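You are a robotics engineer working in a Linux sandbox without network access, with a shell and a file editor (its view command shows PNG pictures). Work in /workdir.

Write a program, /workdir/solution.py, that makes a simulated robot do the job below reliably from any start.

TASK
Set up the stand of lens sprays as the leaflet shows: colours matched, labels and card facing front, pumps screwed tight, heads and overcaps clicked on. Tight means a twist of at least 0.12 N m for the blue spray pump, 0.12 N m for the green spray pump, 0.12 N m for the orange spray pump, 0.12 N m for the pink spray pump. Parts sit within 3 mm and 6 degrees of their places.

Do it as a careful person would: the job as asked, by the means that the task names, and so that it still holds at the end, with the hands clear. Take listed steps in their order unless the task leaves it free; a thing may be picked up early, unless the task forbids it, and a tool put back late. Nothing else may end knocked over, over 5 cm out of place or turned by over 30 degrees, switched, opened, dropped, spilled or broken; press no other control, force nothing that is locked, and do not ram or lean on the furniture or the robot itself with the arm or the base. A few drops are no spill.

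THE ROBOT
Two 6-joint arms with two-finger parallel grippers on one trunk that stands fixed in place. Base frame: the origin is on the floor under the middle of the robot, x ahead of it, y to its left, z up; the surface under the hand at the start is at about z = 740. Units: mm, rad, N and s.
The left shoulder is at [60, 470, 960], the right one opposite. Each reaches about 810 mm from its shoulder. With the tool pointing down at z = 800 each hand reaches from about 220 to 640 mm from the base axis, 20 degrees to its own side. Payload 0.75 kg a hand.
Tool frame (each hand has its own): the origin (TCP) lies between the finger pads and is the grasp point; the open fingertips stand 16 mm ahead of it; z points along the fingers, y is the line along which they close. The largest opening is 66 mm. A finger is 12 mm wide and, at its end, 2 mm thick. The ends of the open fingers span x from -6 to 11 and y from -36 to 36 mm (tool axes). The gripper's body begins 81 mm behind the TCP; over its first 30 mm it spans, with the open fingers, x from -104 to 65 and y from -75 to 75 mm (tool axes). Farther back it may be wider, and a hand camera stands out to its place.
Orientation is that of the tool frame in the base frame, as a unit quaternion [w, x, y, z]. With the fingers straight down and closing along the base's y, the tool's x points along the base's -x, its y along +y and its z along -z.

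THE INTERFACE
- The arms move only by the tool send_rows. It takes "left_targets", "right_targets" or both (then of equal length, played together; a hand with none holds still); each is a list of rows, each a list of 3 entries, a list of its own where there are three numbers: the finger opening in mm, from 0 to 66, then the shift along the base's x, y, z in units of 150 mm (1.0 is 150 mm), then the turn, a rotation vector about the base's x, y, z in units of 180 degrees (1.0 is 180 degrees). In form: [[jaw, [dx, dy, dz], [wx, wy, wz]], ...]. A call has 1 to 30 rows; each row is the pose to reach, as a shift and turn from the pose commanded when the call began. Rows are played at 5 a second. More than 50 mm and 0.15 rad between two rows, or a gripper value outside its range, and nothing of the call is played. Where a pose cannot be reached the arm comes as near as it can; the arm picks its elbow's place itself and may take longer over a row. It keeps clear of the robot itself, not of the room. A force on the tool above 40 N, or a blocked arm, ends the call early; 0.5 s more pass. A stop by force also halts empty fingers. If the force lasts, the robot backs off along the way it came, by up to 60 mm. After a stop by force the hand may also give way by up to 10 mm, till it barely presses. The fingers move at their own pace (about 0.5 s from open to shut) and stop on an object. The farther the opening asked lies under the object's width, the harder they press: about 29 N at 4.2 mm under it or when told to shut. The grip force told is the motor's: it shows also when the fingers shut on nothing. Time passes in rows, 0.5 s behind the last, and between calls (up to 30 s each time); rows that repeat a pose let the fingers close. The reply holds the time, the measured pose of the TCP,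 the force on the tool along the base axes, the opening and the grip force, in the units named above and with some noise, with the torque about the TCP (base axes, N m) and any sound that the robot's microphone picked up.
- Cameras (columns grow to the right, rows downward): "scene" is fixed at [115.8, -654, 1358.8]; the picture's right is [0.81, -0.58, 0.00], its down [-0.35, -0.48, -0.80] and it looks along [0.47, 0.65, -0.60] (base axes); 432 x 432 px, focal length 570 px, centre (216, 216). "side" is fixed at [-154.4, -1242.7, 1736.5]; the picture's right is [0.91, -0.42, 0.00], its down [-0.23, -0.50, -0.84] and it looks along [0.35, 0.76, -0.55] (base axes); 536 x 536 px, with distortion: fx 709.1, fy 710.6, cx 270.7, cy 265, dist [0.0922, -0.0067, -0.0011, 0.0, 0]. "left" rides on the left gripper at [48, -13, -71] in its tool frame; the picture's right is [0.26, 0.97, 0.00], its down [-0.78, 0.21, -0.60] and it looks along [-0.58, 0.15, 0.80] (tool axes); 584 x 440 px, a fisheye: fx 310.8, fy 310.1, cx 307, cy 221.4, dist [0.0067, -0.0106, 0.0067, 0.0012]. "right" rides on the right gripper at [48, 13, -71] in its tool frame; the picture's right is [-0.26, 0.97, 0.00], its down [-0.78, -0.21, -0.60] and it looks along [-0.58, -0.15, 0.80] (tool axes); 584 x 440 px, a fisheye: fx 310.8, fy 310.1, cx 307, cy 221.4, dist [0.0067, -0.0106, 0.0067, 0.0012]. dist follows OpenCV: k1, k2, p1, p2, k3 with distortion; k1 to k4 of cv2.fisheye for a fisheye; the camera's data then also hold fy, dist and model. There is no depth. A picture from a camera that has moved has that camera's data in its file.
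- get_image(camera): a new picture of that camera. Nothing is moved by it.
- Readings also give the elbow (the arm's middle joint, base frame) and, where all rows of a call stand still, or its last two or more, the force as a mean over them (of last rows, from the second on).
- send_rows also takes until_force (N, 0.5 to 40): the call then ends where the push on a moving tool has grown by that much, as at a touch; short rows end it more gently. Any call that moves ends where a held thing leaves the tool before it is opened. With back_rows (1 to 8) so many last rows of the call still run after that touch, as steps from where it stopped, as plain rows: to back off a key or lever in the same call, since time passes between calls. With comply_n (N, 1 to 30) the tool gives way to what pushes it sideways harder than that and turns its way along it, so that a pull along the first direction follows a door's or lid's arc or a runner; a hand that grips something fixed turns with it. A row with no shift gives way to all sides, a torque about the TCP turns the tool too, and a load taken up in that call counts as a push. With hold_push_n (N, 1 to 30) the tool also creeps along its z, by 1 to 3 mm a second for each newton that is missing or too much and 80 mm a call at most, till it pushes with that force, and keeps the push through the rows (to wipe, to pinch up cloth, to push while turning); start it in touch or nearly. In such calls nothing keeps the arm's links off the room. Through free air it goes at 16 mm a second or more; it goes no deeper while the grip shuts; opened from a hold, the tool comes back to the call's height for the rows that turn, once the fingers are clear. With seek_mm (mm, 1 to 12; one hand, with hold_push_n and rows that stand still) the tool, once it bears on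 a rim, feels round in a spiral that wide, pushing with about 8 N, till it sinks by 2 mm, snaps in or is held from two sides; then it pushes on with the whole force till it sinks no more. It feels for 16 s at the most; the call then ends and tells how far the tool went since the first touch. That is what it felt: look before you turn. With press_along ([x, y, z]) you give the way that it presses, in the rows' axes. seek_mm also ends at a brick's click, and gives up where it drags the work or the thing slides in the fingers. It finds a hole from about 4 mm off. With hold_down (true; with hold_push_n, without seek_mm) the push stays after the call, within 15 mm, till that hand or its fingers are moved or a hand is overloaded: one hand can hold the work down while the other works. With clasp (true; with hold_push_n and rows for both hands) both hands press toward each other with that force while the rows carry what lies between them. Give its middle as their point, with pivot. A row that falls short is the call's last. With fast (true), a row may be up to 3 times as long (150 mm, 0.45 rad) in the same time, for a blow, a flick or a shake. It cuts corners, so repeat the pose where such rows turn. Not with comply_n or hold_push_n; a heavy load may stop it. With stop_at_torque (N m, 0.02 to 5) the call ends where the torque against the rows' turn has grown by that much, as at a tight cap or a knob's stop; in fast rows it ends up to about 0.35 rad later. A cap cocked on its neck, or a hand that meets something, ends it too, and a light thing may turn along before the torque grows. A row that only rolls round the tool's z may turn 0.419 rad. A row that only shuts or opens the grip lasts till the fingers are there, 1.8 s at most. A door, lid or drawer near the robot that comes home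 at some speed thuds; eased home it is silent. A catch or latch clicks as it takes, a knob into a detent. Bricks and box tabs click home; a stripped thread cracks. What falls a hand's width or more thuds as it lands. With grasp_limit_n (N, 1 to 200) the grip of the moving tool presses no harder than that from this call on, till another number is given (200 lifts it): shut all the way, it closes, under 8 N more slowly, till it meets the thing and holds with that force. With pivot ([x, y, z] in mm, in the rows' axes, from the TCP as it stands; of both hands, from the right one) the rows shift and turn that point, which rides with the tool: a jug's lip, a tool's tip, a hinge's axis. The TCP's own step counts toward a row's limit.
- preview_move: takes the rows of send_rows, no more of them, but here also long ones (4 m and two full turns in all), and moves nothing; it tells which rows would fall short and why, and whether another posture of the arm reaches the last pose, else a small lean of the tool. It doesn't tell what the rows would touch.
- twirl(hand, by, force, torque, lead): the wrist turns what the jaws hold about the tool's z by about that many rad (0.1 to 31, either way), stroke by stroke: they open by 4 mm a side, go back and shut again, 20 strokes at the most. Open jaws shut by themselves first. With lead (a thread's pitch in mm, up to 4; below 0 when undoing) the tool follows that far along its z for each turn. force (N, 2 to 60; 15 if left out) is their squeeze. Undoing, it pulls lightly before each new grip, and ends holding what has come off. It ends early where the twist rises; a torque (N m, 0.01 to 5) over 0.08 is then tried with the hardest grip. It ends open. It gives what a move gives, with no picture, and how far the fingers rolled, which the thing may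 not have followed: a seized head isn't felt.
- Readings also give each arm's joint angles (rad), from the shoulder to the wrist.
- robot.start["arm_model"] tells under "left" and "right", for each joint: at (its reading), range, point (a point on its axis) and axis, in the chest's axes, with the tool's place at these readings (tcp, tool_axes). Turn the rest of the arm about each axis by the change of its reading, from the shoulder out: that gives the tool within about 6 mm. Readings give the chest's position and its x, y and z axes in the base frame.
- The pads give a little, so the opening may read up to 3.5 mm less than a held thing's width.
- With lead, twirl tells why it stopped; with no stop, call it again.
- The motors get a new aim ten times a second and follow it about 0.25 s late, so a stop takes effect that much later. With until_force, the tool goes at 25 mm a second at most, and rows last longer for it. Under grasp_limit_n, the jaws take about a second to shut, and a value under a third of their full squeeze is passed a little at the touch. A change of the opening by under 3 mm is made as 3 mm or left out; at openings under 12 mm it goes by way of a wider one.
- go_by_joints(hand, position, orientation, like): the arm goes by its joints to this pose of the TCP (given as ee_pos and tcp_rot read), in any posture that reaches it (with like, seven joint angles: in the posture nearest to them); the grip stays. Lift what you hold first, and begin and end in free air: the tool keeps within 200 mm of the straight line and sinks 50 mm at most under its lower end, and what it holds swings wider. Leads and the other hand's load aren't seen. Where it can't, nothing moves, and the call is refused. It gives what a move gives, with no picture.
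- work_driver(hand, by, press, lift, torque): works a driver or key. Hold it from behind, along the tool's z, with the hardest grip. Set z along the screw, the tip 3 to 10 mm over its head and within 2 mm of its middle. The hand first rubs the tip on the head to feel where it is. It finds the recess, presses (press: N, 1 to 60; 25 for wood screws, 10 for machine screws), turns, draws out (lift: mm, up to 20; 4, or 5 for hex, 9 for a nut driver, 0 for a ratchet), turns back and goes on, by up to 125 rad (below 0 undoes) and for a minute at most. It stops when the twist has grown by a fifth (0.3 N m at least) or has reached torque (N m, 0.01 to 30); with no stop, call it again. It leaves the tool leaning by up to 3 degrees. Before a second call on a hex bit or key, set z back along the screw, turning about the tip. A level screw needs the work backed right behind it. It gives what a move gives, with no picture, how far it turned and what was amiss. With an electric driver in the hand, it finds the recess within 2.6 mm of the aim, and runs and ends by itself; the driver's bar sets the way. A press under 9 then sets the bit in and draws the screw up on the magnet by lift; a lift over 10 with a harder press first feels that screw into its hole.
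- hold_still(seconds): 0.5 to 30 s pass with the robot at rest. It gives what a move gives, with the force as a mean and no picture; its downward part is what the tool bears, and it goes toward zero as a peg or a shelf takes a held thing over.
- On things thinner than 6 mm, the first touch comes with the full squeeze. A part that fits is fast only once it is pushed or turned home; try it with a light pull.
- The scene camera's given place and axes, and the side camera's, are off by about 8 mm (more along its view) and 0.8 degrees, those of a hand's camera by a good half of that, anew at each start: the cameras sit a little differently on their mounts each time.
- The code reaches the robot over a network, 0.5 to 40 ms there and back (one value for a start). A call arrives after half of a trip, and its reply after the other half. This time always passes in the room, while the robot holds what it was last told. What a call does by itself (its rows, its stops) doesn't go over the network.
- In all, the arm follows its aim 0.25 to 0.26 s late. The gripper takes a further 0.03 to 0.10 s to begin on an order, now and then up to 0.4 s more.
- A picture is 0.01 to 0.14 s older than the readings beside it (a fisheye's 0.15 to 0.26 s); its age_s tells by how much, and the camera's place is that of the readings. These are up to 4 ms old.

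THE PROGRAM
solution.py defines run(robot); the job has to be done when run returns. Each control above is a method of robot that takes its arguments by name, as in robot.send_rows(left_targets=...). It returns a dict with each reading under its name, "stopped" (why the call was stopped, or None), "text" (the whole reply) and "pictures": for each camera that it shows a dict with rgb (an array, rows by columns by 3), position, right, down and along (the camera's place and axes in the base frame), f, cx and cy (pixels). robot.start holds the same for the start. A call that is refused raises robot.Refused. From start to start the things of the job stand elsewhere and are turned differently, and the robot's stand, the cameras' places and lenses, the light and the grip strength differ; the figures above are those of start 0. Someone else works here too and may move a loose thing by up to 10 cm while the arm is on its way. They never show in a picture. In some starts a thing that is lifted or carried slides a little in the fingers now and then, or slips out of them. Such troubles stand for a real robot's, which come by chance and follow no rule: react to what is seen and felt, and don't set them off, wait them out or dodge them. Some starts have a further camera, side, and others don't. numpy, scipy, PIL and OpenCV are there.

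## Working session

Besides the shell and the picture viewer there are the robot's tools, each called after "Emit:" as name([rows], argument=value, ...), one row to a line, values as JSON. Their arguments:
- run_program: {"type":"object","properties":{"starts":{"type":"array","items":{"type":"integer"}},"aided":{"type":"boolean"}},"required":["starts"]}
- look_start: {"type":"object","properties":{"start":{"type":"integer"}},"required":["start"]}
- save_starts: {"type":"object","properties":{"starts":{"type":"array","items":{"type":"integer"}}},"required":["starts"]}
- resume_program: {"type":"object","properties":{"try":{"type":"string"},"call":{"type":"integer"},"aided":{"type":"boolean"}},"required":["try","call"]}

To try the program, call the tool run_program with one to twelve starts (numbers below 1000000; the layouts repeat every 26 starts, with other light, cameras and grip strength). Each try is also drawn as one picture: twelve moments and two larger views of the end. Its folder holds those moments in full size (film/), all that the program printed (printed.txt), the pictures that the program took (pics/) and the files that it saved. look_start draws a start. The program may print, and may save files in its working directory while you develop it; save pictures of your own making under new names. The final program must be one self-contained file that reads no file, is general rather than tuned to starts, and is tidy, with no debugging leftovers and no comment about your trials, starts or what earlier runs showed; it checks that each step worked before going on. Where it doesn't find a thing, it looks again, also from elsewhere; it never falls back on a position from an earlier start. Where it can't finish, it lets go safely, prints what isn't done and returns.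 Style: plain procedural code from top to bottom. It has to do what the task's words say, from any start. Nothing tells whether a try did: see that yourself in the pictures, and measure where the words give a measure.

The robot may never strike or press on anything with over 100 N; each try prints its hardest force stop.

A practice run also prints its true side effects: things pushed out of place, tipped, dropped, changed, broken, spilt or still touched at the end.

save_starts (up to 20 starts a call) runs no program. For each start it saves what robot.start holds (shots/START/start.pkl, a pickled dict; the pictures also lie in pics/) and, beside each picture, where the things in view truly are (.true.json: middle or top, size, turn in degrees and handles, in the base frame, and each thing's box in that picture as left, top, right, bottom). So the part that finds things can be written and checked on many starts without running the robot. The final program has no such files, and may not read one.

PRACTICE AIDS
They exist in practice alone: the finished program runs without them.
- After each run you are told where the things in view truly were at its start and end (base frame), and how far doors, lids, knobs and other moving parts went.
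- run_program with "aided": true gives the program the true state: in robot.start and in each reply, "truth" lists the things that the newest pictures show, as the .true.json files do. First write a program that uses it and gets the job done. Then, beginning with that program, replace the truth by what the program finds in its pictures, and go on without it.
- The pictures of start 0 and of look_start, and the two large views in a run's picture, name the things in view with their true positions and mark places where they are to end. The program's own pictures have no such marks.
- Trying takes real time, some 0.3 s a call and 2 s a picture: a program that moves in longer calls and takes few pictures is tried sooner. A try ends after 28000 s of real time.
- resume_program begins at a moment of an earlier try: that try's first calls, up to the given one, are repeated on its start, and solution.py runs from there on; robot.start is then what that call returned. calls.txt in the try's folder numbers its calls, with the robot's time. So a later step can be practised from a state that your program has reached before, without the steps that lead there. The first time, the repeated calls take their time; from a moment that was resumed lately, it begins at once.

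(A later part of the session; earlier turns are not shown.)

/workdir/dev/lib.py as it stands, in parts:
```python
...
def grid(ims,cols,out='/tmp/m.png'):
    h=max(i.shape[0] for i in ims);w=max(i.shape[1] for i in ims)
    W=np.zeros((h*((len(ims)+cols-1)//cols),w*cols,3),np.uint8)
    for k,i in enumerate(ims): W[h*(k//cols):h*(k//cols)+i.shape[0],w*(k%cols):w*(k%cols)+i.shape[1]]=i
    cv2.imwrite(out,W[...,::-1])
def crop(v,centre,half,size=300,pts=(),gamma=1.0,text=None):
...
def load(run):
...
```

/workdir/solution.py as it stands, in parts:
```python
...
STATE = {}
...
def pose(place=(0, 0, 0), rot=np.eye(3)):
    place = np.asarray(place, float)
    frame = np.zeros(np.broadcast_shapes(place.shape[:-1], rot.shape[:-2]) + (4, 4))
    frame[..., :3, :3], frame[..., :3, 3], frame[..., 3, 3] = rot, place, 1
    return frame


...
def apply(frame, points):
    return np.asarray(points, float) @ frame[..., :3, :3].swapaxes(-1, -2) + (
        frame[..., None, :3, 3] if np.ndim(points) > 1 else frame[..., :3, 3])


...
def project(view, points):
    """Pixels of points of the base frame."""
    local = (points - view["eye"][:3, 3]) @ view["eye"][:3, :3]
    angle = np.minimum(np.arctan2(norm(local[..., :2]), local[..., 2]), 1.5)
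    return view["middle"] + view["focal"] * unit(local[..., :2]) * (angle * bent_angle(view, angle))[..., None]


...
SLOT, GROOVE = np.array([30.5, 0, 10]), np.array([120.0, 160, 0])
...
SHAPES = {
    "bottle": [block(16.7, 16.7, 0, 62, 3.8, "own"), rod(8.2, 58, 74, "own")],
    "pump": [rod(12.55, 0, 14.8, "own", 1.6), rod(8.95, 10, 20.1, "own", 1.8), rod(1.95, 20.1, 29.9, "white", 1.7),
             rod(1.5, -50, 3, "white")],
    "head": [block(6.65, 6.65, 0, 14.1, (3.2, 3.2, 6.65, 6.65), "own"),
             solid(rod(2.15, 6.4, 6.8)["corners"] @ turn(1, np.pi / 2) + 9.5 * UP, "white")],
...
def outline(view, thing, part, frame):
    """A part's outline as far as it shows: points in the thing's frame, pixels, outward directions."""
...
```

```bash
cd /workdir; cat dev/lg.sh; cat dev/dbg.py; cat dev/lib.py; for s in 67 102 79 81 89 100 92 85; do echo == $s; grep -n -B1 -E "TROUBLE" runs/026_start$s/log.txt | grep -v "^--" | cut -c1-150 | head -24; done
```

```text
#!/bin/bash
# lg.sh RUN fromview toview [grep -v pattern]
awk -v a=$2 -v b=$3 '{ if ($1+0>0) n=$1+0; if (n>=a && n<=b) print }' /workdir/runs/$1/log.txt | grep -v "${4:-rest fit stand\|  lift }" | cut -c1-${W:-190}
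import pickle, time, copy, base64, zlib
np.set_printoptions(precision=2, suppress=True, linewidth=170)
STEERS=[]; VIEWS=[]; TEXTS=[]; MARKS={}; BASE=[0]; TRUTH=[None]
_look=look
def look(hand):
    v=_look(hand); v['things']=copy.deepcopy(STATE['things']); v['truth']=TRUTH[0]; VIEWS.append(dict(v,rgb=None,call=BASE[0]+len(TEXTS),jpg=cv2.imencode('.jpg',v['rgb'],[cv2.IMWRITE_JPEG_QUALITY,93,cv2.IMWRITE_JPEG_SAMPLING_FACTOR,cv2.IMWRITE_JPEG_SAMPLING_FACTOR_444])[1])); v.pop('things'); v.pop('truth'); return v
def snapshot():
    s={k:v for k,v in STATE.items() if k not in('robot','dbg','views')}; s['lens']={h:dict(v,rgb=np.zeros((440,584,0))) for h,v in s.get('lens',{}).items()}; s['reading']={k:v for k,v in s['reading'].items() if k!='pictures'}
    return copy.deepcopy(s)
def mark(name):
    MARKS[name]=(BASE[0]+len(TEXTS),snapshot()); note('MARK',name,MARKS[name][0])
def dump():
    LOG.flush()
    for i in range(0,len(VIEWS),200): pickle.dump(VIEWS[i:i+200],open('v%04d.pkl'%i,'wb'))
    pickle.dump((None,snapshot(),STATE['robot'].start.get('truth')),open('views.pkl','wb')); pickle.dump(STEERS,open('steers.pkl','wb'))
    pickle.dump(TEXTS,open('texts.pkl','wb')); mark('end'); pickle.dump(MARKS,open('marks.pkl','wb'))
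_print=print; LOG=open('log.txt','w'); TROUBLES=[0]
class Enough(Exception): pass
def print(*a):
    _print(*a); _print('>>>>',*a,file=LOG)
def note(*a):
    _print('%4d'%len(VIEWS),*[str(x).replace('np.float64','').replace('np.int64','') if not isinstance(x,float) else round(x,2) for x in a],file=LOG); LOG.flush()
    if a[0]=='TROUBLE':
        TROUBLES[0]+=1
        if TROUBLES[0]>=MOST: raise Enough()
_call=call
def call(name,**k):
    r=_call(name,**k); TEXTS.append((name,r['text'])); TRUTH[0]=r.get('truth')
    extra=[l for l in r['text'].split('\n') if not l.startswith(('stops so far','clock','left_','right_','chest','left joints','right joints'))]
    if extra and name!='get_image' and name!='go_by_joints': note('  SAID',' | '.join(extra)[:200])
    return r
def restore(robot):
    n,s=pickle.loads(zlib.decompress(base64.b64decode(SAVED))); STATE['snaps']=0; STATE.update(s); STATE['robot']=robot; BASE[0]=n
    if not STATE.get('lens'): STATE['lens']={h:look(h) for h in HANDS}
    return STATE['things']
import pickle,time,sys,glob
exec(''.join(open(f).read() for f in sorted(glob.glob('/workdir/src/[a-y]_*.py'))))
np.set_printoptions(precision=2,suppress=True,linewidth=170)
def grid(ims,cols,out='/tmp/m.png'):
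    h=max(i.shape[0] for i in ims);w=max(i.shape[1] for i in ims)
    W=np.zeros((h*((len(ims)+cols-1)//cols),w*cols,3),np.uint8)
    for k,i in enumerate(ims): W[h*(k//cols):h*(k//cols)+i.shape[0],w*(k%cols):w*(k%cols)+i.shape[1]]=i
    cv2.imwrite(out,W[...,::-1])
def crop(v,centre,half,size=300,pts=(),gamma=1.0,text=None):
    s=size/(2*half); c=np.asarray(centre,float)
    M=np.array([[-s,0,size/2+s*c[0]],[0,-s,size/2+s*c[1]]])
    im=cv2.warpAffine(v['rgb'],M,(size,size),flags=cv2.INTER_CUBIC)
    if gamma!=1: im=((im/255.)**gamma*255).astype(np.uint8)
    for P,col in pts:
        for p in np.reshape(P,(-1,2)): cv2.circle(im,tuple(np.round((M@[*p,1])*8).astype(int)),8,col,-1,shift=3)
    if text: cv2.putText(im,str(text),(2,12),0,0.45,(255,255,0))
    return im
class Lazy(dict):
    def __missing__(s,k):
        if k!='rgb': raise KeyError(k)
        s[k]=cv2.imdecode(s['jpg'],1); return s[k]
def load(run):
    V,S,truth=pickle.load(open(f'/workdir/runs/{run}/views.pkl','rb'))
    STATE.update(S); STATE['things']={}
    if V is None:
        V=sum([pickle.load(open(f,'rb')) for f in sorted(glob.glob(f'/workdir/runs/{run}/v0*.pkl'))],[])
        V=[Lazy(v) for v in V]
        for v in V: v.pop('rgb')
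    for v in V:
        if 'hands' not in v: v['hands']={v['hand']:(v['tool'],v['jaw'])}
    if run[:3]>='023':
        for v in V[:22]: place_view(v,STATE['offset'][v['hand']],STATE['mount'][v['hand']])
    return V,truth
exec(open('/workdir/dev/common.py').read())
def show(v,thing,half=None,size=300,gamma=1.0,text=None,edges=True):
    fr=place_of(thing,v); pts=[]; parts=SHAPES[thing['kind']]
    for p in parts:
        P,px,n=outline(v,thing,p,fr)
        if len(P): pts.append((px,(255,255,255)))
    allp=project(v,apply(fr,np.vstack([p['corners'] for p in parts if p['paint']])))
    c=(allp.min(0)+allp.max(0))/2
    return crop(v,c,half or np.ptp(allp,axis=0).max()*.7+4,size,pts if edges else (),gamma,text)
def plane_view(v,origin,ex,ey,half,res,step,gamma=.8):
    hx,hy=half
    U,W=np.meshgrid(np.arange(-hx,hx,res),np.arange(-hy,hy,res))
    P=origin+U[...,None]*np.asarray(ex,float)-W[...,None]*np.asarray(ey,float)
    im=cv2.remap(v['rgb'],project(v,P).astype(np.float32),None,cv2.INTER_CUBIC); im=((im/255.)**gamma*255).astype(np.uint8); o=im.copy()
    for g in np.arange(-(hx//step)*step,hx,step): x=int(round((g+hx)/res)); cv2.line(o,(x,0),(x,9999),(255,255,255) if g else (255,0,0),1)
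    for g in np.arange(-(hy//step)*step,hy,step): x=int(round((g+hy)/res)); cv2.line(o,(0,x),(9999,x),(255,255,255) if g else (255,0,0),1)
    return cv2.addWeighted(im,.65,o,.35,0)
def side_view(v,origin,half,res,step,gamma=.8):
    d=unit((origin-v['eye'][:3,3])*(1,1,0)); return plane_view(v,origin,np.cross(d,UP),UP,half,res,step,gamma)
def overlay(v,keys,scale=1.0,gamma=.8):
    STATE['things']=v['things']; im=cv2.resize(v['rgb'],None,fx=scale,fy=scale,interpolation=cv2.INTER_CUBIC if scale>1 else cv2.INTER_AREA); im=((im/255.)**gamma*255).astype(np.uint8)
    for k,t in v['things'].items():
        if k in keys or k[0] in keys:
            for p in SHAPES[t['kind']]:
                for px in outline(v,t,p,place_of(t,v))[1]: cv2.circle(im,tuple(np.round((px+.5)*scale*8-4).astype(int)),6,(255,0,0),-1,shift=3)
    return np.ascontiguousarray(im[::-1,::-1])
def at_mark(run,name):
    n,s=pickle.load(open(f'/workdir/runs/{run}/marks.pkl','rb'))[name]; STATE.update(s); return STATE['things']
def note(*a): print(*a)
def mark(*a): pass
def at_call(run,n,things):
    import ast
    T=pickle.load(open(f'/workdir/runs/{run}/texts.pkl','rb')); r={}
    for name,t in T[:n]:
        for l in t.split('\n'):
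            k,_,v=l.partition(': ')
            if k.startswith(('left_','right_')):
                try: r[k]=ast.literal_eval(v)
                except Exception: pass
    STATE['reading']=r; STATE['things']=things
== 67
1539->>>> card: the left arm was stopped: stopped in row 3 (left hand): the force on the tool passed its limit at 40 N (the readings are from after th
1540: 426 TROUBLE card_to_slot 2337
1559->>>> card: the left arm was stopped: stopped in row 2 (left hand): the force on the tool passed its limit at 40 N (the readings are from after th
1560: 432 TROUBLE card_to_slot 2371
1577->>>> card: the left arm was stopped: stopped in row 2 (left hand): the force on the tool passed its limit at 40 N (the readings are from after th
1578: 438 TROUBLE card_to_slot 2405
1660->>>> card: its corner does not sink into the groove
1661: 475 TROUBLE card_to_slot 2514
== 102
1001->>>> green head: the green head is not seen in the hand
1002: 296 TROUBLE click_on 1765
1018->>>> green head: the green head is not seen in the hand
1019: 301 TROUBLE click_on 1782
1082->>>> green head: the green head is not seen in the hand
1083: 321 TROUBLE click_on 1867
1150->>>> green head: the green head is not seen in its place
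1151: 335 TROUBLE click_on 1927
1336->>>> green head: no way is found to move the green head
1337: 379 TROUBLE click_on 2143
1341->>>> green head: no way is found to move the green head
1342: 382 TROUBLE click_on 2149
1347->>>> green head: no way is found to move the green head
1348: 386 TROUBLE click_on 2159
1353->>>> green head: no way is found to move the green head
1354: 390 TROUBLE click_on 2170
== 79
256->>>> card: it is not seen in the groove
257: 121 TROUBLE card_to_holder 450
261->>>> card: the card is not found
262: 126 TROUBLE card_to_holder 463
266->>>> card: the card is not found
267: 131 TROUBLE card_to_holder 475
271->>>> card: the card is not found
272: 136 TROUBLE card_to_slot 487
276->>>> card: the card is not found
277: 141 TROUBLE card_to_slot 499
281->>>> card: the card is not found
282: 146 TROUBLE card_to_slot 511
1543->>>> card: the card is not found
1544: 469 TROUBLE card_to_slot 2268
1548->>>> card: the card is not found
1549: 474 TROUBLE card_to_slot 2280
1553->>>> card: the card is not found
1554: 479 TROUBLE card_to_slot 2292
1558->>>> card: the card is not found
1559: 484 TROUBLE card_to_slot 2304
== 81
543->>>> green pump: the green pump is not seen in its place
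544: 202 TROUBLE fit_pump 974
555->>>> green pump: the green pump is not found
556: 214 TROUBLE fit_pump 1014
567->>>> green pump: the green pump is not found
568: 225 TROUBLE fit_pump 1048
579->>>> green pump: the green pump is not found
580: 236 TROUBLE fit_pump 1084
843->>>> green pump: the green pump is not found
844: 310 TROUBLE fit_pump 1576
855->>>> green pump: the green pump is not found
856: 321 TROUBLE fit_pump 1611
867->>>> green pump: the green pump is not found
868: 331 TROUBLE fit_pump 1643
879->>>> green pump: the green pump is not found
880: 342 TROUBLE fit_pump 1678
== 89
161->>>> pink bottle: the left arm was stopped: stopped in row 1 (left hand): the held thing left the tool; the commanded pose is now the measured one
162:  79 TROUBLE bring_forward 310
164->>>> pink bottle: the pink bottle is not found
165:  91 TROUBLE bring_forward 341
167->>>> pink bottle: the pink bottle is not found
168: 102 TROUBLE bring_forward 372
226->>>> pink bottle: no way is found to move the pink bottle
227: 127 TROUBLE stand_bottle 448
229->>>> pink bottle: the pink bottle is not found
230: 136 TROUBLE stand_bottle 478
232->>>> pink bottle: the pink bottle is not found
233: 145 TROUBLE stand_bottle 508
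235->>>> pink bottle: the pink bottle is not found
236: 154 TROUBLE stand_bottle 538
262->>>> pink bottle: the pink bottle is not found
263: 171 TROUBLE bring_forward 609
271->>>> pink bottle: no way is found to take it from behind the card
272: 173 TROUBLE bring_forward 614
274->>>> pink bottle: the pink bottle is not found
275: 183 TROUBLE bring_forward 646
315->>>> pink bottle: the pink bottle is not found
316: 211 TROUBLE stand_bottle 736
318->>>> pink bottle: the pink bottle is not found
319: 221 TROUBLE stand_bottle 770
== 100
89->>>> orange bottle: no way is found to move the orange bottle
90:  58 TROUBLE stand_bottle 200
92->>>> orange bottle: the orange bottle is not found
93:  66 TROUBLE stand_bottle 225
98->>>> orange bottle: no way is found to move the orange bottle
99:  70 TROUBLE stand_bottle 236
101->>>> orange bottle: the orange bottle is not found
102:  79 TROUBLE stand_bottle 267
1287->>>> orange cap: the orange cap is not where it was
1288: 389 TROUBLE click_on 2058
== 92
1388->>>> pink cap: the pink cap is not where it was
1389: 390 TROUBLE click_on 2179
1508->>>> card: the left arm was stopped: stopped in row 2 (left hand): the force on the tool passed its limit at 40 N (the readings are from after th
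1509: 421 TROUBLE card_to_slot 2316
1574->>>> card: its corner has left the slot
1575: 451 TROUBLE card_to_slot 2404
== 85
891->>>> blue head: the blue head is not seen in the hand
892: 289 TROUBLE click_on 1622
999->>>> blue head: it does not click on
1000: 307 TROUBLE click_on 1706
1106->>>> blue head: it does not click on
1107: 324 TROUBLE click_on 1787
```

View /workdir/runs/026_start67/film.png

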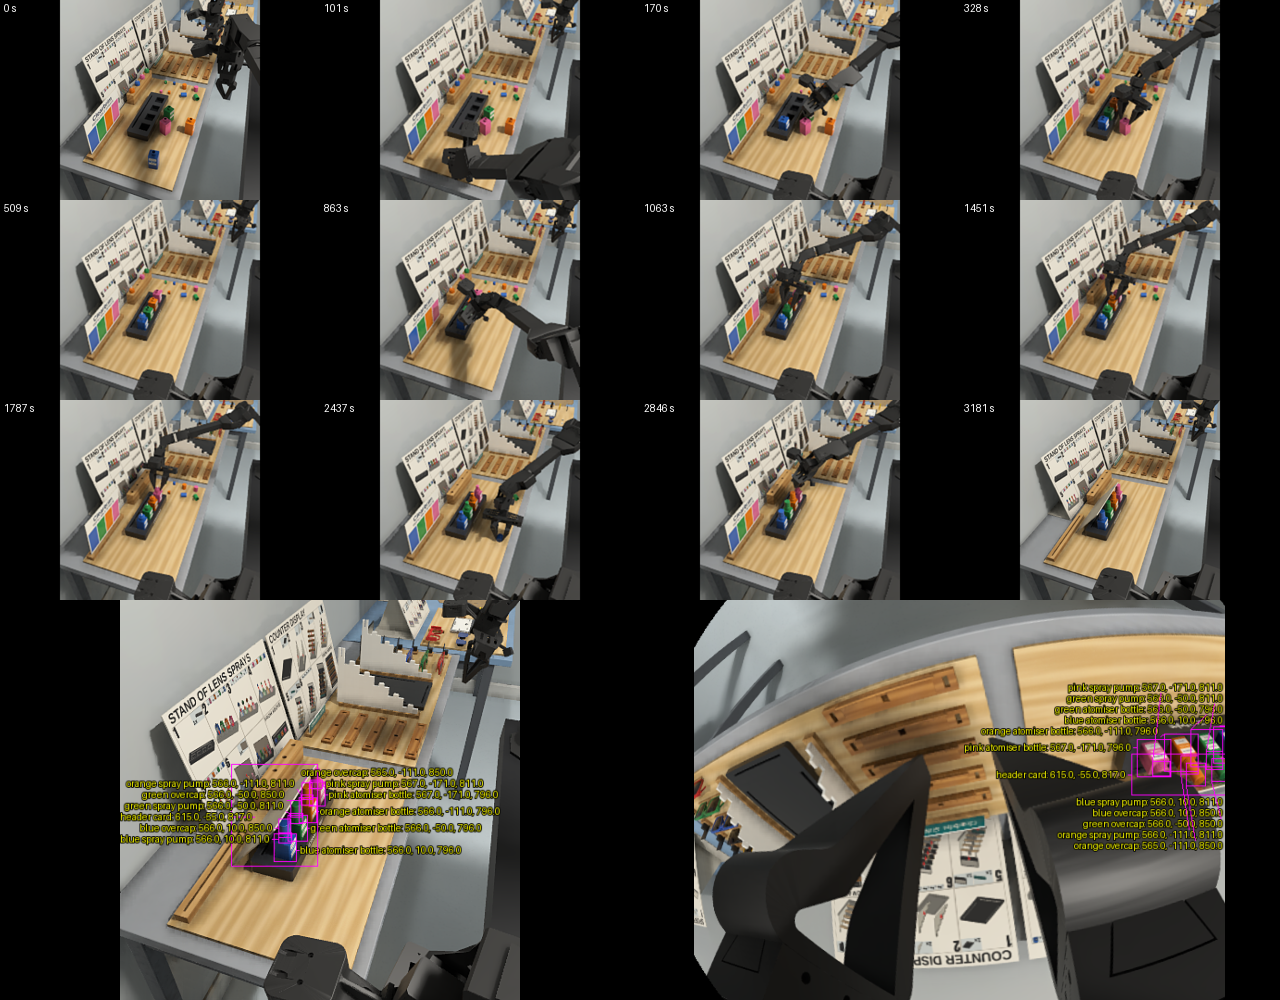

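```bash
cd /workdir; sed -n 1518,1670p runs/026_start67/log.txt | cut -c1-170 | grep -v "rest fit stand"
```

```text
 423 rest fit pink bottle 0.47 [-0.72  0.31  0.45] 1.59
 423 rest fit pink pump 0.43 [-0.67  0.29  0.61] 0.0
 423 rest fit pink cap 0.61 [-1.21  0.56  1.36] -0.0
 423 RESULT pink cap [-1.19  0.48  1.34] 0.24 [0.61 0.52]
 423 SNAPPED 1 0
 423 MARK card 2311
 423 PLAN card ([('left', (102), [([-70.0, 33.0], '', 39.4), ([-91.0, 35.0], '', 3.7)])], -16)
 424 rest fit card 0.6 [ 2.07 -2.38  1.71] -0.23
 425 rest fit card 0.5 [-0.54  0.58  0.02] -0.07
 426 rest fit card 0.48 [-0.02  0.02  0.07] 0.01
 426     desc (1.6)2.6/1.9 (0.7)2.7/2.1 [ 0.55 -0.16] 0.6  
 426 width 7.0 21.5
 426    lift [-1.95  0.33  0.55] [0.52 1.43 0.08]
 426    lift [-1.73 -0.5   1.25] [ 0.78  0.05 -0.69]
 426    lift [-1.2  -1.37  2.87] [ 0.12  0.21 -0.32]
 426    lift [-1.83 -3.12  4.9 ] [-0.04  0.61 -0.2 ]
 426    lift [-2.37 -4.79  7.83] [ 0.01  0.52 -0.4 ]
 426    lift [-2.92 -6.21  9.57] [-0.02  0.21 -0.61]
 426    lift [-3.04 -6.22  9.69] [-0.13  0.39 -0.55]
 426    lift [-3.56 -6.52 10.6 ] [-0.09  0.81 -0.64]
 426   SAID stopped in row 3 (left hand): the force on the tool passed its limit at 40 N (the readings are from after the stop); the commanded pose is now the measured on
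>>>> card: the left arm was stopped: stopped in row 3 (left hand): the force on the tool passed its limit at 40 N (the readings are from after the stop); the commanded po
 426 TROUBLE card_to_slot 2337
 429 card fit [0.56 0.61 0.27 0.59]
 429 PLAN card ([('left', (102), [([-73.0, 33.0], '', 31.8), ([-91.0, 35.0], '', 3.7)])], -12)
 430 rest fit card 0.59 [-0.09 -1.89  0.08] -0.29
 431 rest fit card 0.54 [ 0.31 -0.19 -0.39] -0.01
 432 rest fit card 0.41 [-0.14  0.22 -0.15] -0.21
 432     desc (3.1)4.0/3.9 (1.1)2.9/7.1 [ 0.34 -0.62] -2.2  
 432 width 5.4 12.9
 432    lift [-0.22 -0.02  0.26] [-0.07  0.74  0.21]
 432    lift [-1.28  0.64 -0.05] [0.43 0.93 0.06]
 432    lift [-0.99  0.45 -0.03] [ 0.35  0.73 -0.15]
 432    lift [-0.81  0.23 -0.37] [ 0.33  0.32 -0.22]
 432    lift [-0.71  0.23 -0.27] [ 0.34  0.27 -0.25]
 432    lift [-0.51  0.02 -0.26] [ 0.25  0.64 -0.06]
 432    lift [-1.25 -2.77  4.38] [ 0.05  0.23 -0.25]
 432    lift [-1.38 -3.07  4.8 ] [-0.02  0.23 -0.2 ]
 432    lift [-1.67 -2.97  4.79] [-0.07  0.52 -0.05]
 432   SAID stopped in row 2 (left hand): the force on the tool passed its limit at 40 N (the readings are from after the stop); the commanded pose is now the measured on
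>>>> card: the left arm was stopped: stopped in row 2 (left hand): the force on the tool passed its limit at 40 N (the readings are from after the stop); the commanded po
 432 TROUBLE card_to_slot 2371
 435 card fit [0.43 0.6  0.26 0.6 ]
 435 PLAN card ([('left', (102), [([-73.0, 33.0], '', 30.3), ([-91.0, 35.0], '', 3.7)])], -12)
 436 rest fit card 0.59 [ 0.26 -2.23  0.95] -0.28
 437 rest fit card 0.54 [ 0.42 -0.17 -0.48] -0.02
 438 rest fit card 0.48 [ 0.13 -0.33 -0.21] -0.09
 438     desc (1.3)2.4/-0.3 (1.3)2.7/3.5 (1.4)0.0/1.4 (1.7)0.0/-0.7 [-0.06 -0.49] 0.4  
 438 width 5.1 11.6
 438    lift [-1.45 -0.44  0.3 ] [ 0.22  0.68 -0.02]
 438    lift [-1.86 -1.45  1.54] [ 0.48  0.54 -0.16]
 438    lift [-2.19 -4.46  5.92] [ 0.51  0.03 -0.83]
 438    lift [-2.7  -5.62  7.72] [-0.02  0.12 -0.54]
 438    lift [-3.14 -5.68  8.14] [-0.12  0.7  -0.43]
 438    lift [-2.76 -3.59  9.75] [-0.11  0.78 -0.43]
 438    lift [-1.53 -2.2  11.18] [-0.2   0.93 -0.15]
 438   SAID stopped in row 2 (left hand): the force on the tool passed its limit at 40 N (the readings are from after the stop); the commanded pose is now the measured on
>>>> card: the left arm was stopped: stopped in row 2 (left hand): the force on the tool passed its limit at 40 N (the readings are from after the stop); the commanded po
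 438 TROUBLE card_to_slot 2405
 441 card fit [0.43 0.6  0.25 0.57]
 441 PLAN card ([('left', (102), [([-73.0, 33.0], '', 29.5), ([-90.0, 35.0], '', 3.7)])], -12)
 442 rest fit card 0.6 [-0.08 -1.46  0.3 ] -0.15
 443 rest fit card 0.55 [ 0.51 -0.29 -0.22] -0.04
 444 rest fit card 0.5 [ 0.03 -0.04  0.12] -0.05
 444     desc (1.8)4.0/5.8 (0.5)1.3/-0.1 (0.7)1.5/0.3 (1.0)0.0/0.9 [ 0.09 -0.67] 0.3  
 444 width 5.4 12.6
 444    lift [-2.06  0.06  0.11] [ 0.78  1.12 -0.07]
 444    lift [-2.22 -1.33  1.96] [ 0.25  0.42 -0.6 ]
 444    lift [-1.74 -3.16  5.12] [-0.25  0.2  -0.64]
 444    lift [-0.93 -3.11  7.26] [-0.39  0.77 -0.14]
 444    lift [-0.69 -2.96 15.49] [-0.29 -0.04 -0.01]
 444    lift [-1.01 -2.15 18.82] [-0.04 -0.19  0.  ]
 444    lift [ 6.11 11.61 29.9 ] [ 0.07 -0.68  0.8 ]
 444    lift [ 1.53  3.16 38.17] [ 0.21 -0.54  0.23]
 444 width 1.9
 445 held fit card [0.1  0.76] [15.53  2.06 -9.38] [-0.23  5.3   0.1 ]
 445 MARK card_left 2437
 445 PLAN card ([('right', (-60), [([90.0, 30.0], '', 3.5), ([90.0, 30.0], '', 3.7)])], 0)
 446 held fit card [0.6] [ 6.48 -3.23 -3.91] [ 0.74  2.89 -0.25]
 447 held fit card [0.57] [ 1.39  0.46 -1.62] [-0.1   0.35 -0.31]
 448 held fit card [0.49 0.49] [ 0.53  0.16 -0.53] [-0.04  0.1  -0.02]
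 448     desc (4.5)4.0/6.4 (2.6)3.0/2.7 (1.0)0.0/1.2 (0.6)1.1/0.6 [ 0.12 -0.2 ] 0.5  
 448 width 1.9 31.0
 448 MARK card_right 2456
 450 held fit card [0.55] [ 0.31 -0.15 -3.22] [ 0.25  0.49 -0.28]
 450 MARK card_over 2464
 451 held fit card [0.59] [ 0.54  0.82 -0.93] [ 0.01 -0.09  0.17]
 451   corner [20.73 10.28 51.53] [ 1.65 -2.83 -0.1 ]
 452 held fit card [0.59] [ 0.76 -0.34 -0.49] [-0.09 -0.03 -0.05]
 452   corner [19.38 11.99 55.26] [ 1.84 -3.13  0.34]
 453 held fit card [0.59] [-0.14 -0.6  -0.84] [ 0.09  0.01 -0.09]
 453   corner [17.5  15.06 53.79] [ 1.88 -2.88  0.35]
 454 held fit card [0.6] [ 1.71 -0.95 -0.54] [0.14 0.07 0.06]
 454   corner [13.59 17.78 49.79] [ 1.72 -2.5   0.68]
 455 held fit card [0.6] [ 2.36  0.34 -0.09] [-0.2   0.08  0.16]
 455   corner [11.97 19.5  45.54] [ 1.63 -2.42  0.88]
 456 held fit card [0.59] [-0.31 -1.13 -1.  ] [ 0.1  -0.1  -0.06]
 456   corner [ 8.01 22.16 44.09] [ 1.6  -2.18  1.18]
 457 held fit card [0.59] [ 1.25 -0.12 -0.38] [-0.03  0.07  0.03]
 457   corner [ 5.21 24.37 41.94] [ 1.57 -1.92  1.55]
 458 held fit card [0.6] [ 0.84 -1.08 -0.81] [ 0.07 -0.01 -0.13]
 458   corner [ 2.29 27.06 39.74] [ 1.5  -1.64  1.75]
 459 held fit card [0.59] [-1.26 -0.8  -1.72] [ 0.04 -0.1  -0.2 ]
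 459   corner [ 0.8  28.84 39.51] [ 1.52 -1.8   2.06]
 460 held fit card [0.59] [ 2.67 -0.15  0.4 ] [-0.06  0.11  0.13]
 460   corner [-0.88 27.62 30.24] [ 1.14 -1.14  1.95]
 461 held fit card [0.59] [ 1.66 -0.23 -0.35] [-0.1   0.03  0.  ]
 461   corner [-1.23 27.47 29.57] [ 1.1  -1.08  2.03]
 462 held fit card [0.6] [ 0.33 -0.22 -0.22] [-0.09 -0.02 -0.2 ]
 462   corner [-1.77 26.31 26.51] [ 1.1  -0.75  2.16]
 463 held fit card [0.6] [0.38 0.39 0.21] [-0.01  0.01  0.02]
 463   corner [-0.24 24.07 24.61] [ 1.07 -0.62  1.83]
 464 held fit card [0.61] [ 0.18  0.17 -0.08] [0.02 0.   0.23]
 464   corner [ 0.35 22.86 23.02] [ 1.03 -0.34  1.57]
 465 held fit card [0.6] [-1.07 -0.77 -1.28] [ 0.13 -0.04 -0.17]
 465   corner [ 1.45 22.75 22.65] [ 1.05 -0.59  1.62]
 466 held fit card [0.62] [ 1.87 -0.33  0.84] [ 0.05 -0.1   0.19]
 466   corner [ 0.59 22.53 19.77] [1.06 0.16 1.2 ]
 467 held fit card [0.63] [-3.82 -0.69  5.32] [ 0.24 -2.77  0.34]
 467   corner [ 2.86 23.53 15.96] [3.87 0.72 0.71]
 467  SINK
 468 held fit card [0.47 0.63] [-7.16  2.63  1.27] [-0.09  0.26 -0.38]
 468   corner [ 1.27 22.88 16.09] [3.81 0.49 1.27]
 469 held fit card [0.62] [-4.91  2.98  1.77] [-0.16 -0.15  0.18]
 469   corner [ 0.92 21.82 16.66] [3.81 0.79 1.12]
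 470 held fit card [0.62] [-5.3   1.46  2.69] [ 0.01 -0.07  0.02]
 470   corner [ 1.19 21.79 16.52] [3.96 0.72 1.31]
 471 held fit card [0.63] [-5.1   1.71  2.38] [ 0.07 -0.03 -0.06]
 471   corner [ 1.1  22.11 16.66] [4.09 0.99 1.07]
 472 held fit card [0.63] [-6.17  3.78  2.76] [-0.63 -0.32  0.02]
 472   corner [ 2.14 19.97 15.43] [4.46 1.35 1.11]
 473 held fit card [0.47 0.65] [-8.02  2.83  4.72] [-0.01 -0.37 -0.06]
 473   corner [ 2.76 19.44 14.47] [5.27 1.75 0.99]
 474 held fit card [0.46 0.66] [-8.42  3.45  4.06] [-0.01 -0.    0.03]
 474   corner [ 2.84 19.58 14.44] [5.27 1.79 0.97]
 475 held fit card [0.47 0.65] [-8.53  3.5   4.16] [-0.05 -0.02 -0.08]
 475   corner [ 2.91 19.42 14.34] [5.28 1.8  0.97]
>>>> card: its corner does not sink into the groove
 475 TROUBLE card_to_slot 2514
 475   SAID right hand out of reach, approached as far as the arm can: row 7 (row 7: joint 2 at its end (1 is at the shoulder); short by 6.0 mm and 0.017 rad)
>>>> while freeing the hands: the right arm was stopped: out of reach
 475    lift [ 1.8   0.46 11.89] [ 0.75 -2.23 -0.41]
 476     desc (0.0)4.0/5.0 (1.1)4.0/3.6 (0.5)4.0/-0.1 (0.8)4.0/-0.5 [1.4  0.85] 49.2 STOP 
>>>> Not done: card
 476 MARK end 2528
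```

```bash
cd /workdir; cat dev/calls.py; python3 dev/calls.py 026_start67 2456 2480 right -j | cut -c1-200
```

```text
# calls.py RUN fromview toview hand
import pickle,sys,glob,ast
run=sys.argv[1]; a,b=map(int,sys.argv[2:4]); hand=sys.argv[4]
V=sum([pickle.load(open(f,'rb')) for f in sorted(glob.glob(f'/workdir/runs/{run}/v0*.pkl'))],[])
T=pickle.load(open(f'/workdir/runs/{run}/texts.pkl','rb'))
for n in range(V[a-1]['call']-1,V[b-1]['call'] if b<=len(V) else len(T)):
    name,t=T[n]; r=dict(l.split(': ',1) for l in t.split('\n') if ': ' in l)
    extra=[l for l in t.split('\n') if not l.startswith(('stops so far','clock','left_','right_','chest','left joints','right joints'))]
    print(n+1,name[:4],r.get('clock'),r.get(hand+'_ee_pos'),r.get(hand+'_wrist_force'),r.get(hand+'_grip_width'),r.get(hand+'_joint angles') if '-j' in sys.argv else '',' '.join(extra)[:80] if name!='get_image' else '')Traceback (most recent call last):
  File "/workdir/dev/calls.py", line 6, in <module>
    for n in range(V[a-1]['call']-1,V[b-1]['call'] if b<=len(V) else len(T)):
                   ~^^^^^
IndexError: list index out of range
```

```bash
cd /workdir; cat dev/ov.py; python3 dev/ov.py 026_start67:448,449,450,458,466,474 card,stand
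```

```text
# ov.py RUN:i,j,k ... keys
exec(open('/workdir/dev/lib.py').read())
ims=[]; keys=sys.argv[-1].split(',')
for spec in sys.argv[1:-1]:
    run,lst=spec.split(':'); V,_=load(run)
    for i in map(int,lst.split(',')):
        im=overlay(V[i-1],keys); cv2.putText(im,f'{run.split("t")[-1]} {i} {V[i-1]["hand"]}',(2,14),0,.5,(255,255,0)); ims.append(im)
grid(ims,2 if len(ims)<5 else 3)
```

```bash
cd /workdir; python3 dev/calls.py 026_start67 448 453 right -j | cut -c1-200
```

```text
2447 get_ None None None None None 
2448 send 3096.7 [414.6, -64.4, 1070.8] [1.4, -1.0, 3.7] 30.1 [0.571, 0.253, 0.0, 1.557, 1.141, 0.972, -1.578] 
2449 send 3097.8 [414.6, -54.1, 1059.2] [1.3, 0.0, 3.0] 30.1 [0.588, 0.283, 0.0, 1.56, 1.173, 0.944, -1.613] 
2450 send 3098.8 [410.2, -55.2, 1052.8] [-1.8, -0.6, 2.0] 30.1 [0.586, 0.291, 0.0, 1.567, 1.175, 0.97, -1.606] 
2451 send 3099.7 [412.0, -56.7, 1050.1] [1.9, 0.4, 3.8] 30.1 [0.581, 0.293, 0.0, 1.573, 1.182, 0.969, -1.625] 
2452 send 3100.4 [411.9, -56.9, 1048.9] [1.5, 0.7, 2.0] 30.1 [0.581, 0.293, 0.0, 1.574, 1.18, 0.969, -1.627] 
2453 send 3101.1 [411.6, -57.4, 1048.3] [1.1, -0.3, 2.0] 30.1 [0.581, 0.293, 0.0, 1.576, 1.178, 0.969, -1.63] 
2454 send 3103.2 [411.2, -57.5, 1047.0] [-1.4, -0.6, 2.3] 1.9 [0.581, 0.295, 0.0, 1.576, 1.18, 0.969, -1.63] 
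2455 send 3105.0 [411.2, -57.3, 1046.4] [-1.5, 0.0, 2.0] 1.9 [0.581, 0.297, 0.0, 1.576, 1.18, 0.97, -1.628] 
2456 send 3107.7 [411.2, -57.3, 1046.4] [-1.4, -0.3, 1.5] 1.9 [0.581, 0.297, 0.0, 1.576, 1.18, 0.97, -1.628] 
2457 send 3111.3 [411.2, -57.3, 1046.4] [-0.7, 0.0, 0.7] 1.9 [0.581, 0.297, 0.0, 1.576, 1.18, 0.97, -1.628] 
2458 send 3114.8 [572.6, -196.7, 1121.8] [-16.0, -3.4, -7.0] 1.9 [0.213, 0.717, 0.0, 0.539, 0.92, 1.602, -1.236] 
2459 send 3116.5 [616.6, -170.2, 1034.2] [-4.9, -1.4, 0.0] 1.9 [0.243, 1.03, 0.0, 0.244, 0.904, 1.564, -1.234] 
2460 send 3117.8 [614.6, -124.0, 998.0] [1.5, -0.2, 0.3] 1.9 [0.319, 1.101, 0.0, 0.225, 0.887, 1.471, -1.253] 
2461 send 3122.5 [615.5, -124.8, 982.6] [13.6, 3.7, -2.3] 1.9 [0.319, 1.082, 0.0, 0.309, 0.885, 1.442, -1.286] 
2462 get_ None None None None None 
2463 send 3126.0 [615.5, -124.8, 982.6] [13.0, 3.6, -1.9] 1.9 [0.319, 1.082, 0.0, 0.309, 0.885, 1.44, -1.286] 
2464 get_ None None None None None 
2465 send 3130.4 [621.3, -126.2, 980.8] [19.3, 5.9, -0.7] 1.9 [0.311, 1.045, 0.0, 0.403, 0.915, 1.381, -1.368] 
2466 get_ None None None None None 
2467 send 3132.2 [620.2, -124.9, 984.1] [6.2, 0.8, 1.7] 1.9 [0.312, 1.051, 0.0, 0.384, 0.916, 1.389, -1.365] 
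2468 get_ None None None None None 
2469 send 3133.3 [619.2, -122.1, 981.7] [6.6, 1.2, 1.8] 1.9 [0.318, 1.051, 0.0, 0.394, 0.918, 1.382, -1.365] 
2470 get_ None None None None None 
```

View /tmp/m.png

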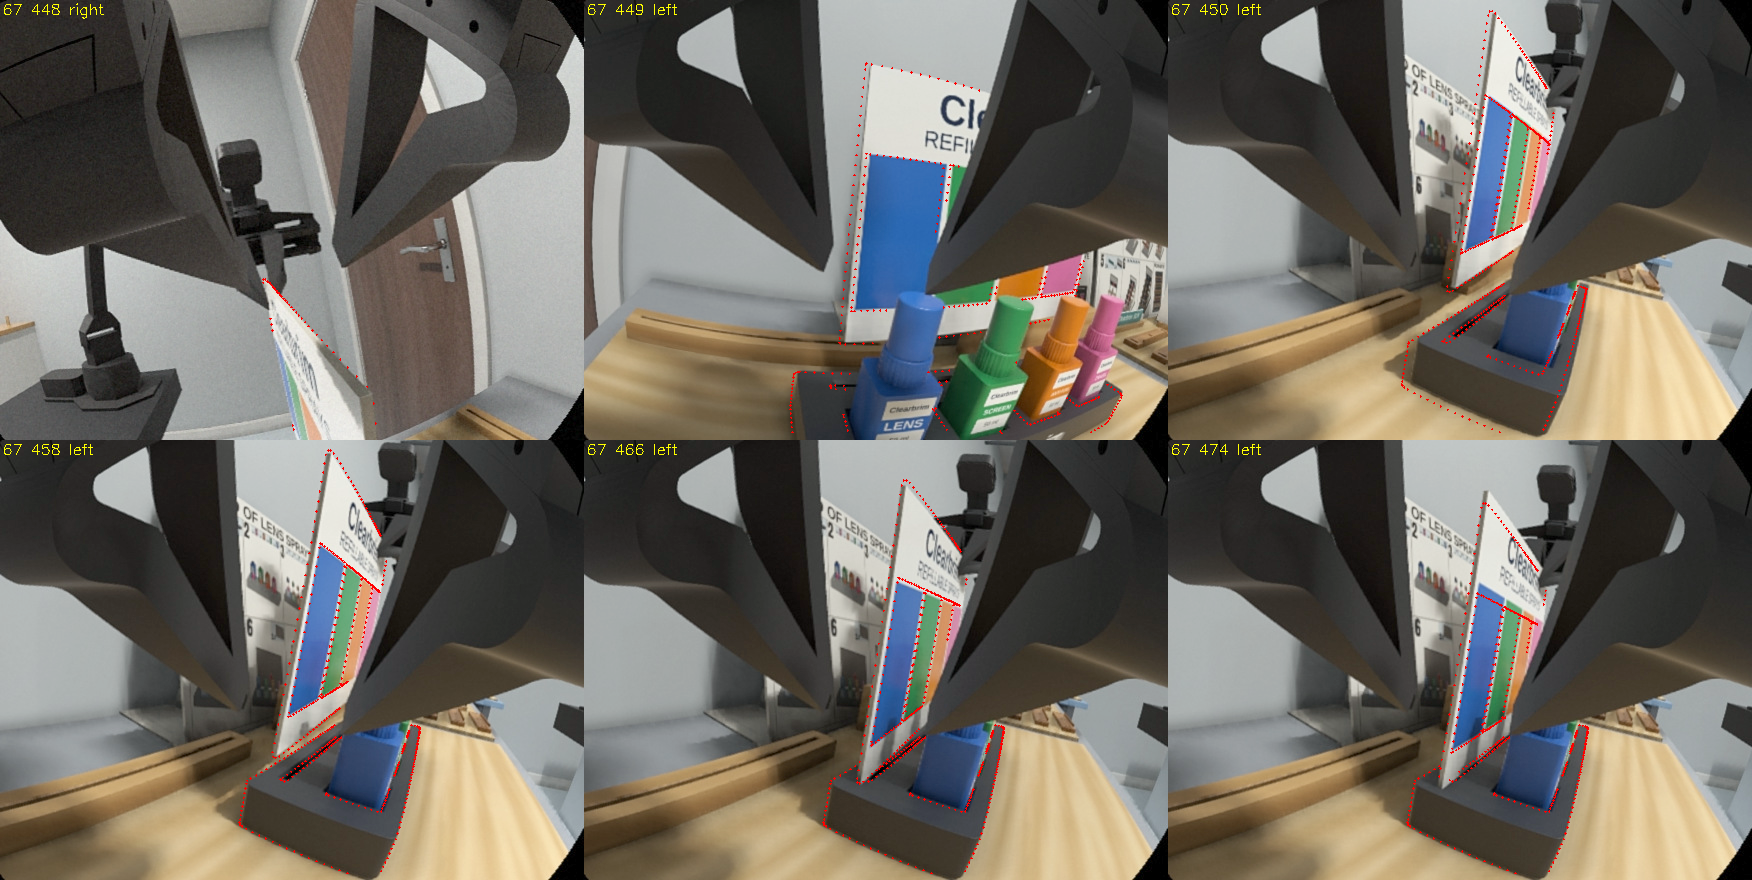

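```bash
cd /workdir; sed -n '/MARK brought/,/TROUBLE card_to_holder 463/p' runs/026_start79/log.txt | cut -c1-170 | head -90
```

```text
  99 MARK brought 392
  99 PLAN card ([('left', (60), [([-92.0, 50.0], '', 3.1), ([-89.0, 50.0], '', 2.4)])], 0)
 100 held fit card [0.63] [-2.88 -1.36 -0.28] [-0.1  -0.34  0.39]
 101 held fit card [0.59] [-0.27  0.01  0.15] [ 0.   -0.06 -0.03]
 102 held fit card [0.54] [ 0.08  0.03 -0.05] [-0.05  0.03  0.02]
 102     desc (0.6)3.5/4.3 (1.2)0.0/4.6 [-3.06  0.92] -3.3  
 102 width 1.9 32.8
 102 MARK card_left 408
 104 rest fit holder 0.4 [-6.71  0.66  2.72] -0.14
 104 held fit card [0.41 0.45 0.44 0.45 0.38 0.1  0.05] [ 1.58 -1.23 -1.78] [-0.33  0.71  0.54]
 104 rest fit holder 0.41 [-0.36  0.16 -0.15] -0.03
 104 MARK card_over 414
 105 held fit card [0.59] [-0.58 -1.35 -0.13] [ 0.24 -0.19 -0.  ]
 105   corner [ 0.32 -3.55 33.34] [-0.51  0.12 -0.23]
 106 held fit card [0.58] [-1.05 -0.6   0.13] [-0.   -0.05  0.07]
 106   corner [ 1.62 -3.34 28.93] [-0.62 -0.01 -0.1 ]
 107 held fit card [0.57] [-0.17 -0.59  0.46] [-0.01  0.13  0.07]
 107   corner [-0.63 -3.78 27.88] [-0.61  0.28 -0.21]
 108 held fit card [0.58] [-1.27 -0.48  0.02] [-0.06 -0.08 -0.12]
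 108   corner [ 0.12 -3.28 27.87] [-0.7   0.23 -0.18]
 109 held fit card [0.57] [-1.29 -0.94 -0.33] [ 0.04 -0.03  0.04]
 109   corner [ 0.59 -1.88 24.09] [-0.55  0.48 -0.02]
 110 held fit card [0.57] [-1.39 -0.66 -0.04] [-0.02  0.06  0.04]
 110   corner [ 0.32 -1.02 22.83] [-0.54  0.66  0.14]
 111 held fit card [0.57] [-1.49 -0.75 -0.54] [ 0.1  -0.05 -0.06]
 111   corner [ 0.02  0.02 19.78] [-0.5   0.93  0.18]
 112 held fit card [0.56] [-2.03 -0.07 -0.13] [-0.16 -0.14  0.19]
 112   corner [-0.11  1.02 17.12] [-0.42  1.06  0.27]
 113 held fit card [0.57] [-0.79 -0.9  -0.16] [ 0.08  0.1  -0.08]
 113   corner [-0.73  1.1  15.29] [-0.31  1.23  0.3 ]
 114 held fit card [0.57] [-1.15 -0.31 -0.75] [-0.19  0.31  0.18]
 114   corner [ 0.03  3.05 13.53] [-0.26  1.39  0.46]
 114  SINK
 115 held fit card [0.58] [-0.72 -0.06  0.25] [ 0.02 -0.18 -0.23]
 115   corner [ 0.14  3.07 13.42] [-0.42  1.53  0.55]
 116 held fit card [0.57] [-1.68 -1.31 -0.03] [ 0.26 -0.34 -0.03]
 116   corner [ 1.13  4.5  12.09] [-0.85  1.92  0.75]
 117 held fit card [0.42 0.57 0.57 0.43 0.57 0.06 0.23] [-5.48 -2.38  1.  ] [ 0.47 -1.09  0.18]
 117   corner [3.21 7.7  8.85] [-1.84  2.49  0.68]
 118 held fit card [0.41 0.57 0.57 0.34 0.57 0.06 0.24] [-8.94 -3.44 -0.63] [ 0.13 -0.94 -0.02]
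 118   corner [4.47 8.32 7.35] [-2.71  2.76  0.75]
 119 held fit card [0.27 0.6 ] [-14.78  -3.67  -0.02] [-0.39 -2.18 -0.08]
 119   corner [7.9  8.   3.89] [-4.76  2.86  0.99]
 120 held fit card [0.42 0.6 ] [-14.91  -7.08  -2.07] [ 0.22 -0.53  0.41]
 120   corner [9.2  9.17 2.6 ] [-5.25  3.11  1.05]
 121 card fit [0.07 0.07 0.08 0.08]
 121 MISS card 0.08 [1.23 0.55] [-0.19 -1.04 -1.36]
>>>> card: it is not seen in the groove
 121 TROUBLE card_to_holder 450
 122 rest fit stand 0.55 [ 0.65  3.58 -0.47] 0.05
 124 card fit [0.06 0.13 0.06 0.09]
 126 card fit [0.09 0.08 0.09 0.09]
>>>> card: the card is not found
 126 TROUBLE card_to_holder 463
```

```bash
cd /workdir; python3 dev/ov.py 026_start79:103,104,110,114,118,120 card,holder
```

```text
(no output)
```

View /tmp/m.png

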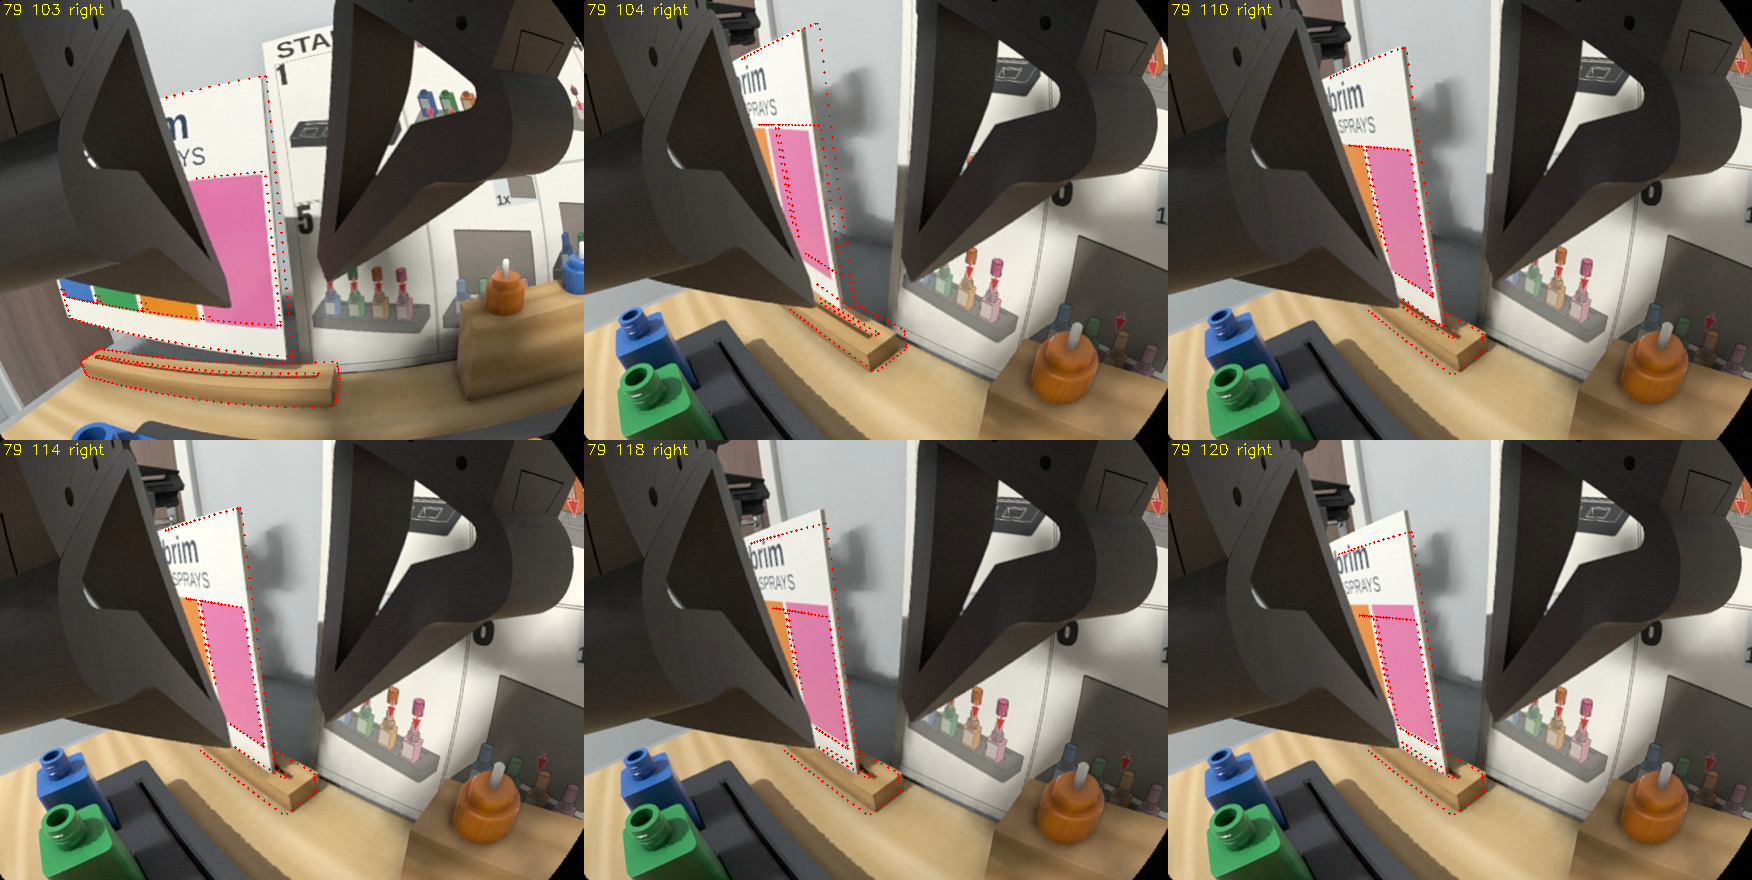

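```bash
cd /workdir; cat dev/cs.py; grep -c fit_corner runs/025_start67/solution.py; cat > /tmp/z.py <<'E'
exec(open('/workdir/dev/lib.py').read())
run,lst=sys.argv[1].split(':'); V,_=load(run); ims=[]; side=float(sys.argv[2])
for i in map(int,lst.split(',')):
    v=V[i-1]; T=V[i]['things']; STATE['things']=T; card=T['card',None]
    base=T[sys.argv[3],None]; fr=base['pose']@pose(GROOVE if sys.argv[3]=='holder' else SLOT)
    c=project(v,apply(fr,[0,100*side,22]))
    pts=[(outline(v,base,p,base['pose'])[1],(255,0,0)) for p in SHAPES[sys.argv[3]]]
    ims.append(crop(v,c,45,400,pts,.8,i))
grid(ims,4)
E
python3 /tmp/z.py 026_start79:103,104,110,111,112,114,116,120 -1 holder
```

```text
import sys,glob,re
for run in sys.argv[1:]:
  for d in sorted(glob.glob(f'/workdir/runs/{run}*')):
    o=[]
    for l in open(d+'/log.txt'):
        f=lambda s:[float(x) for x in s.split()]
        if m:=re.search(r'^ *(\d+) PLAN card (.*)',l): o.append('\n '+m[1]+' '+re.sub(r"[\[\]\(\)',]|\.0\b",'',m[2])+':')
        elif m:=re.search(r'^ *(\d+) MARK card_over',l): o.append('\n   '+m[1]+'>')
        elif m:=re.search(r' corner \[(.*?)\] \[(.*?)\]',l): v=f(m[1]); o.append('%.0f,%.0f,%.0f'%tuple(v))
        elif m:=re.search(r' (SINK|LEVEL|SWEEP|DOWNC|ENDS) ?(.*)',l): o.append(m[1][:2]+m[2])
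        elif m:=re.search(r'MISS card (\S+) \[(.*?)\]',l): o.append('END %s %s'%(m[1],m[2]))
        elif '>>>> card' in l: o.append('!!'+l[10:40].strip())
    print(d.split('t')[-1],' '.join(o).replace('-0,','0,'))
0
```

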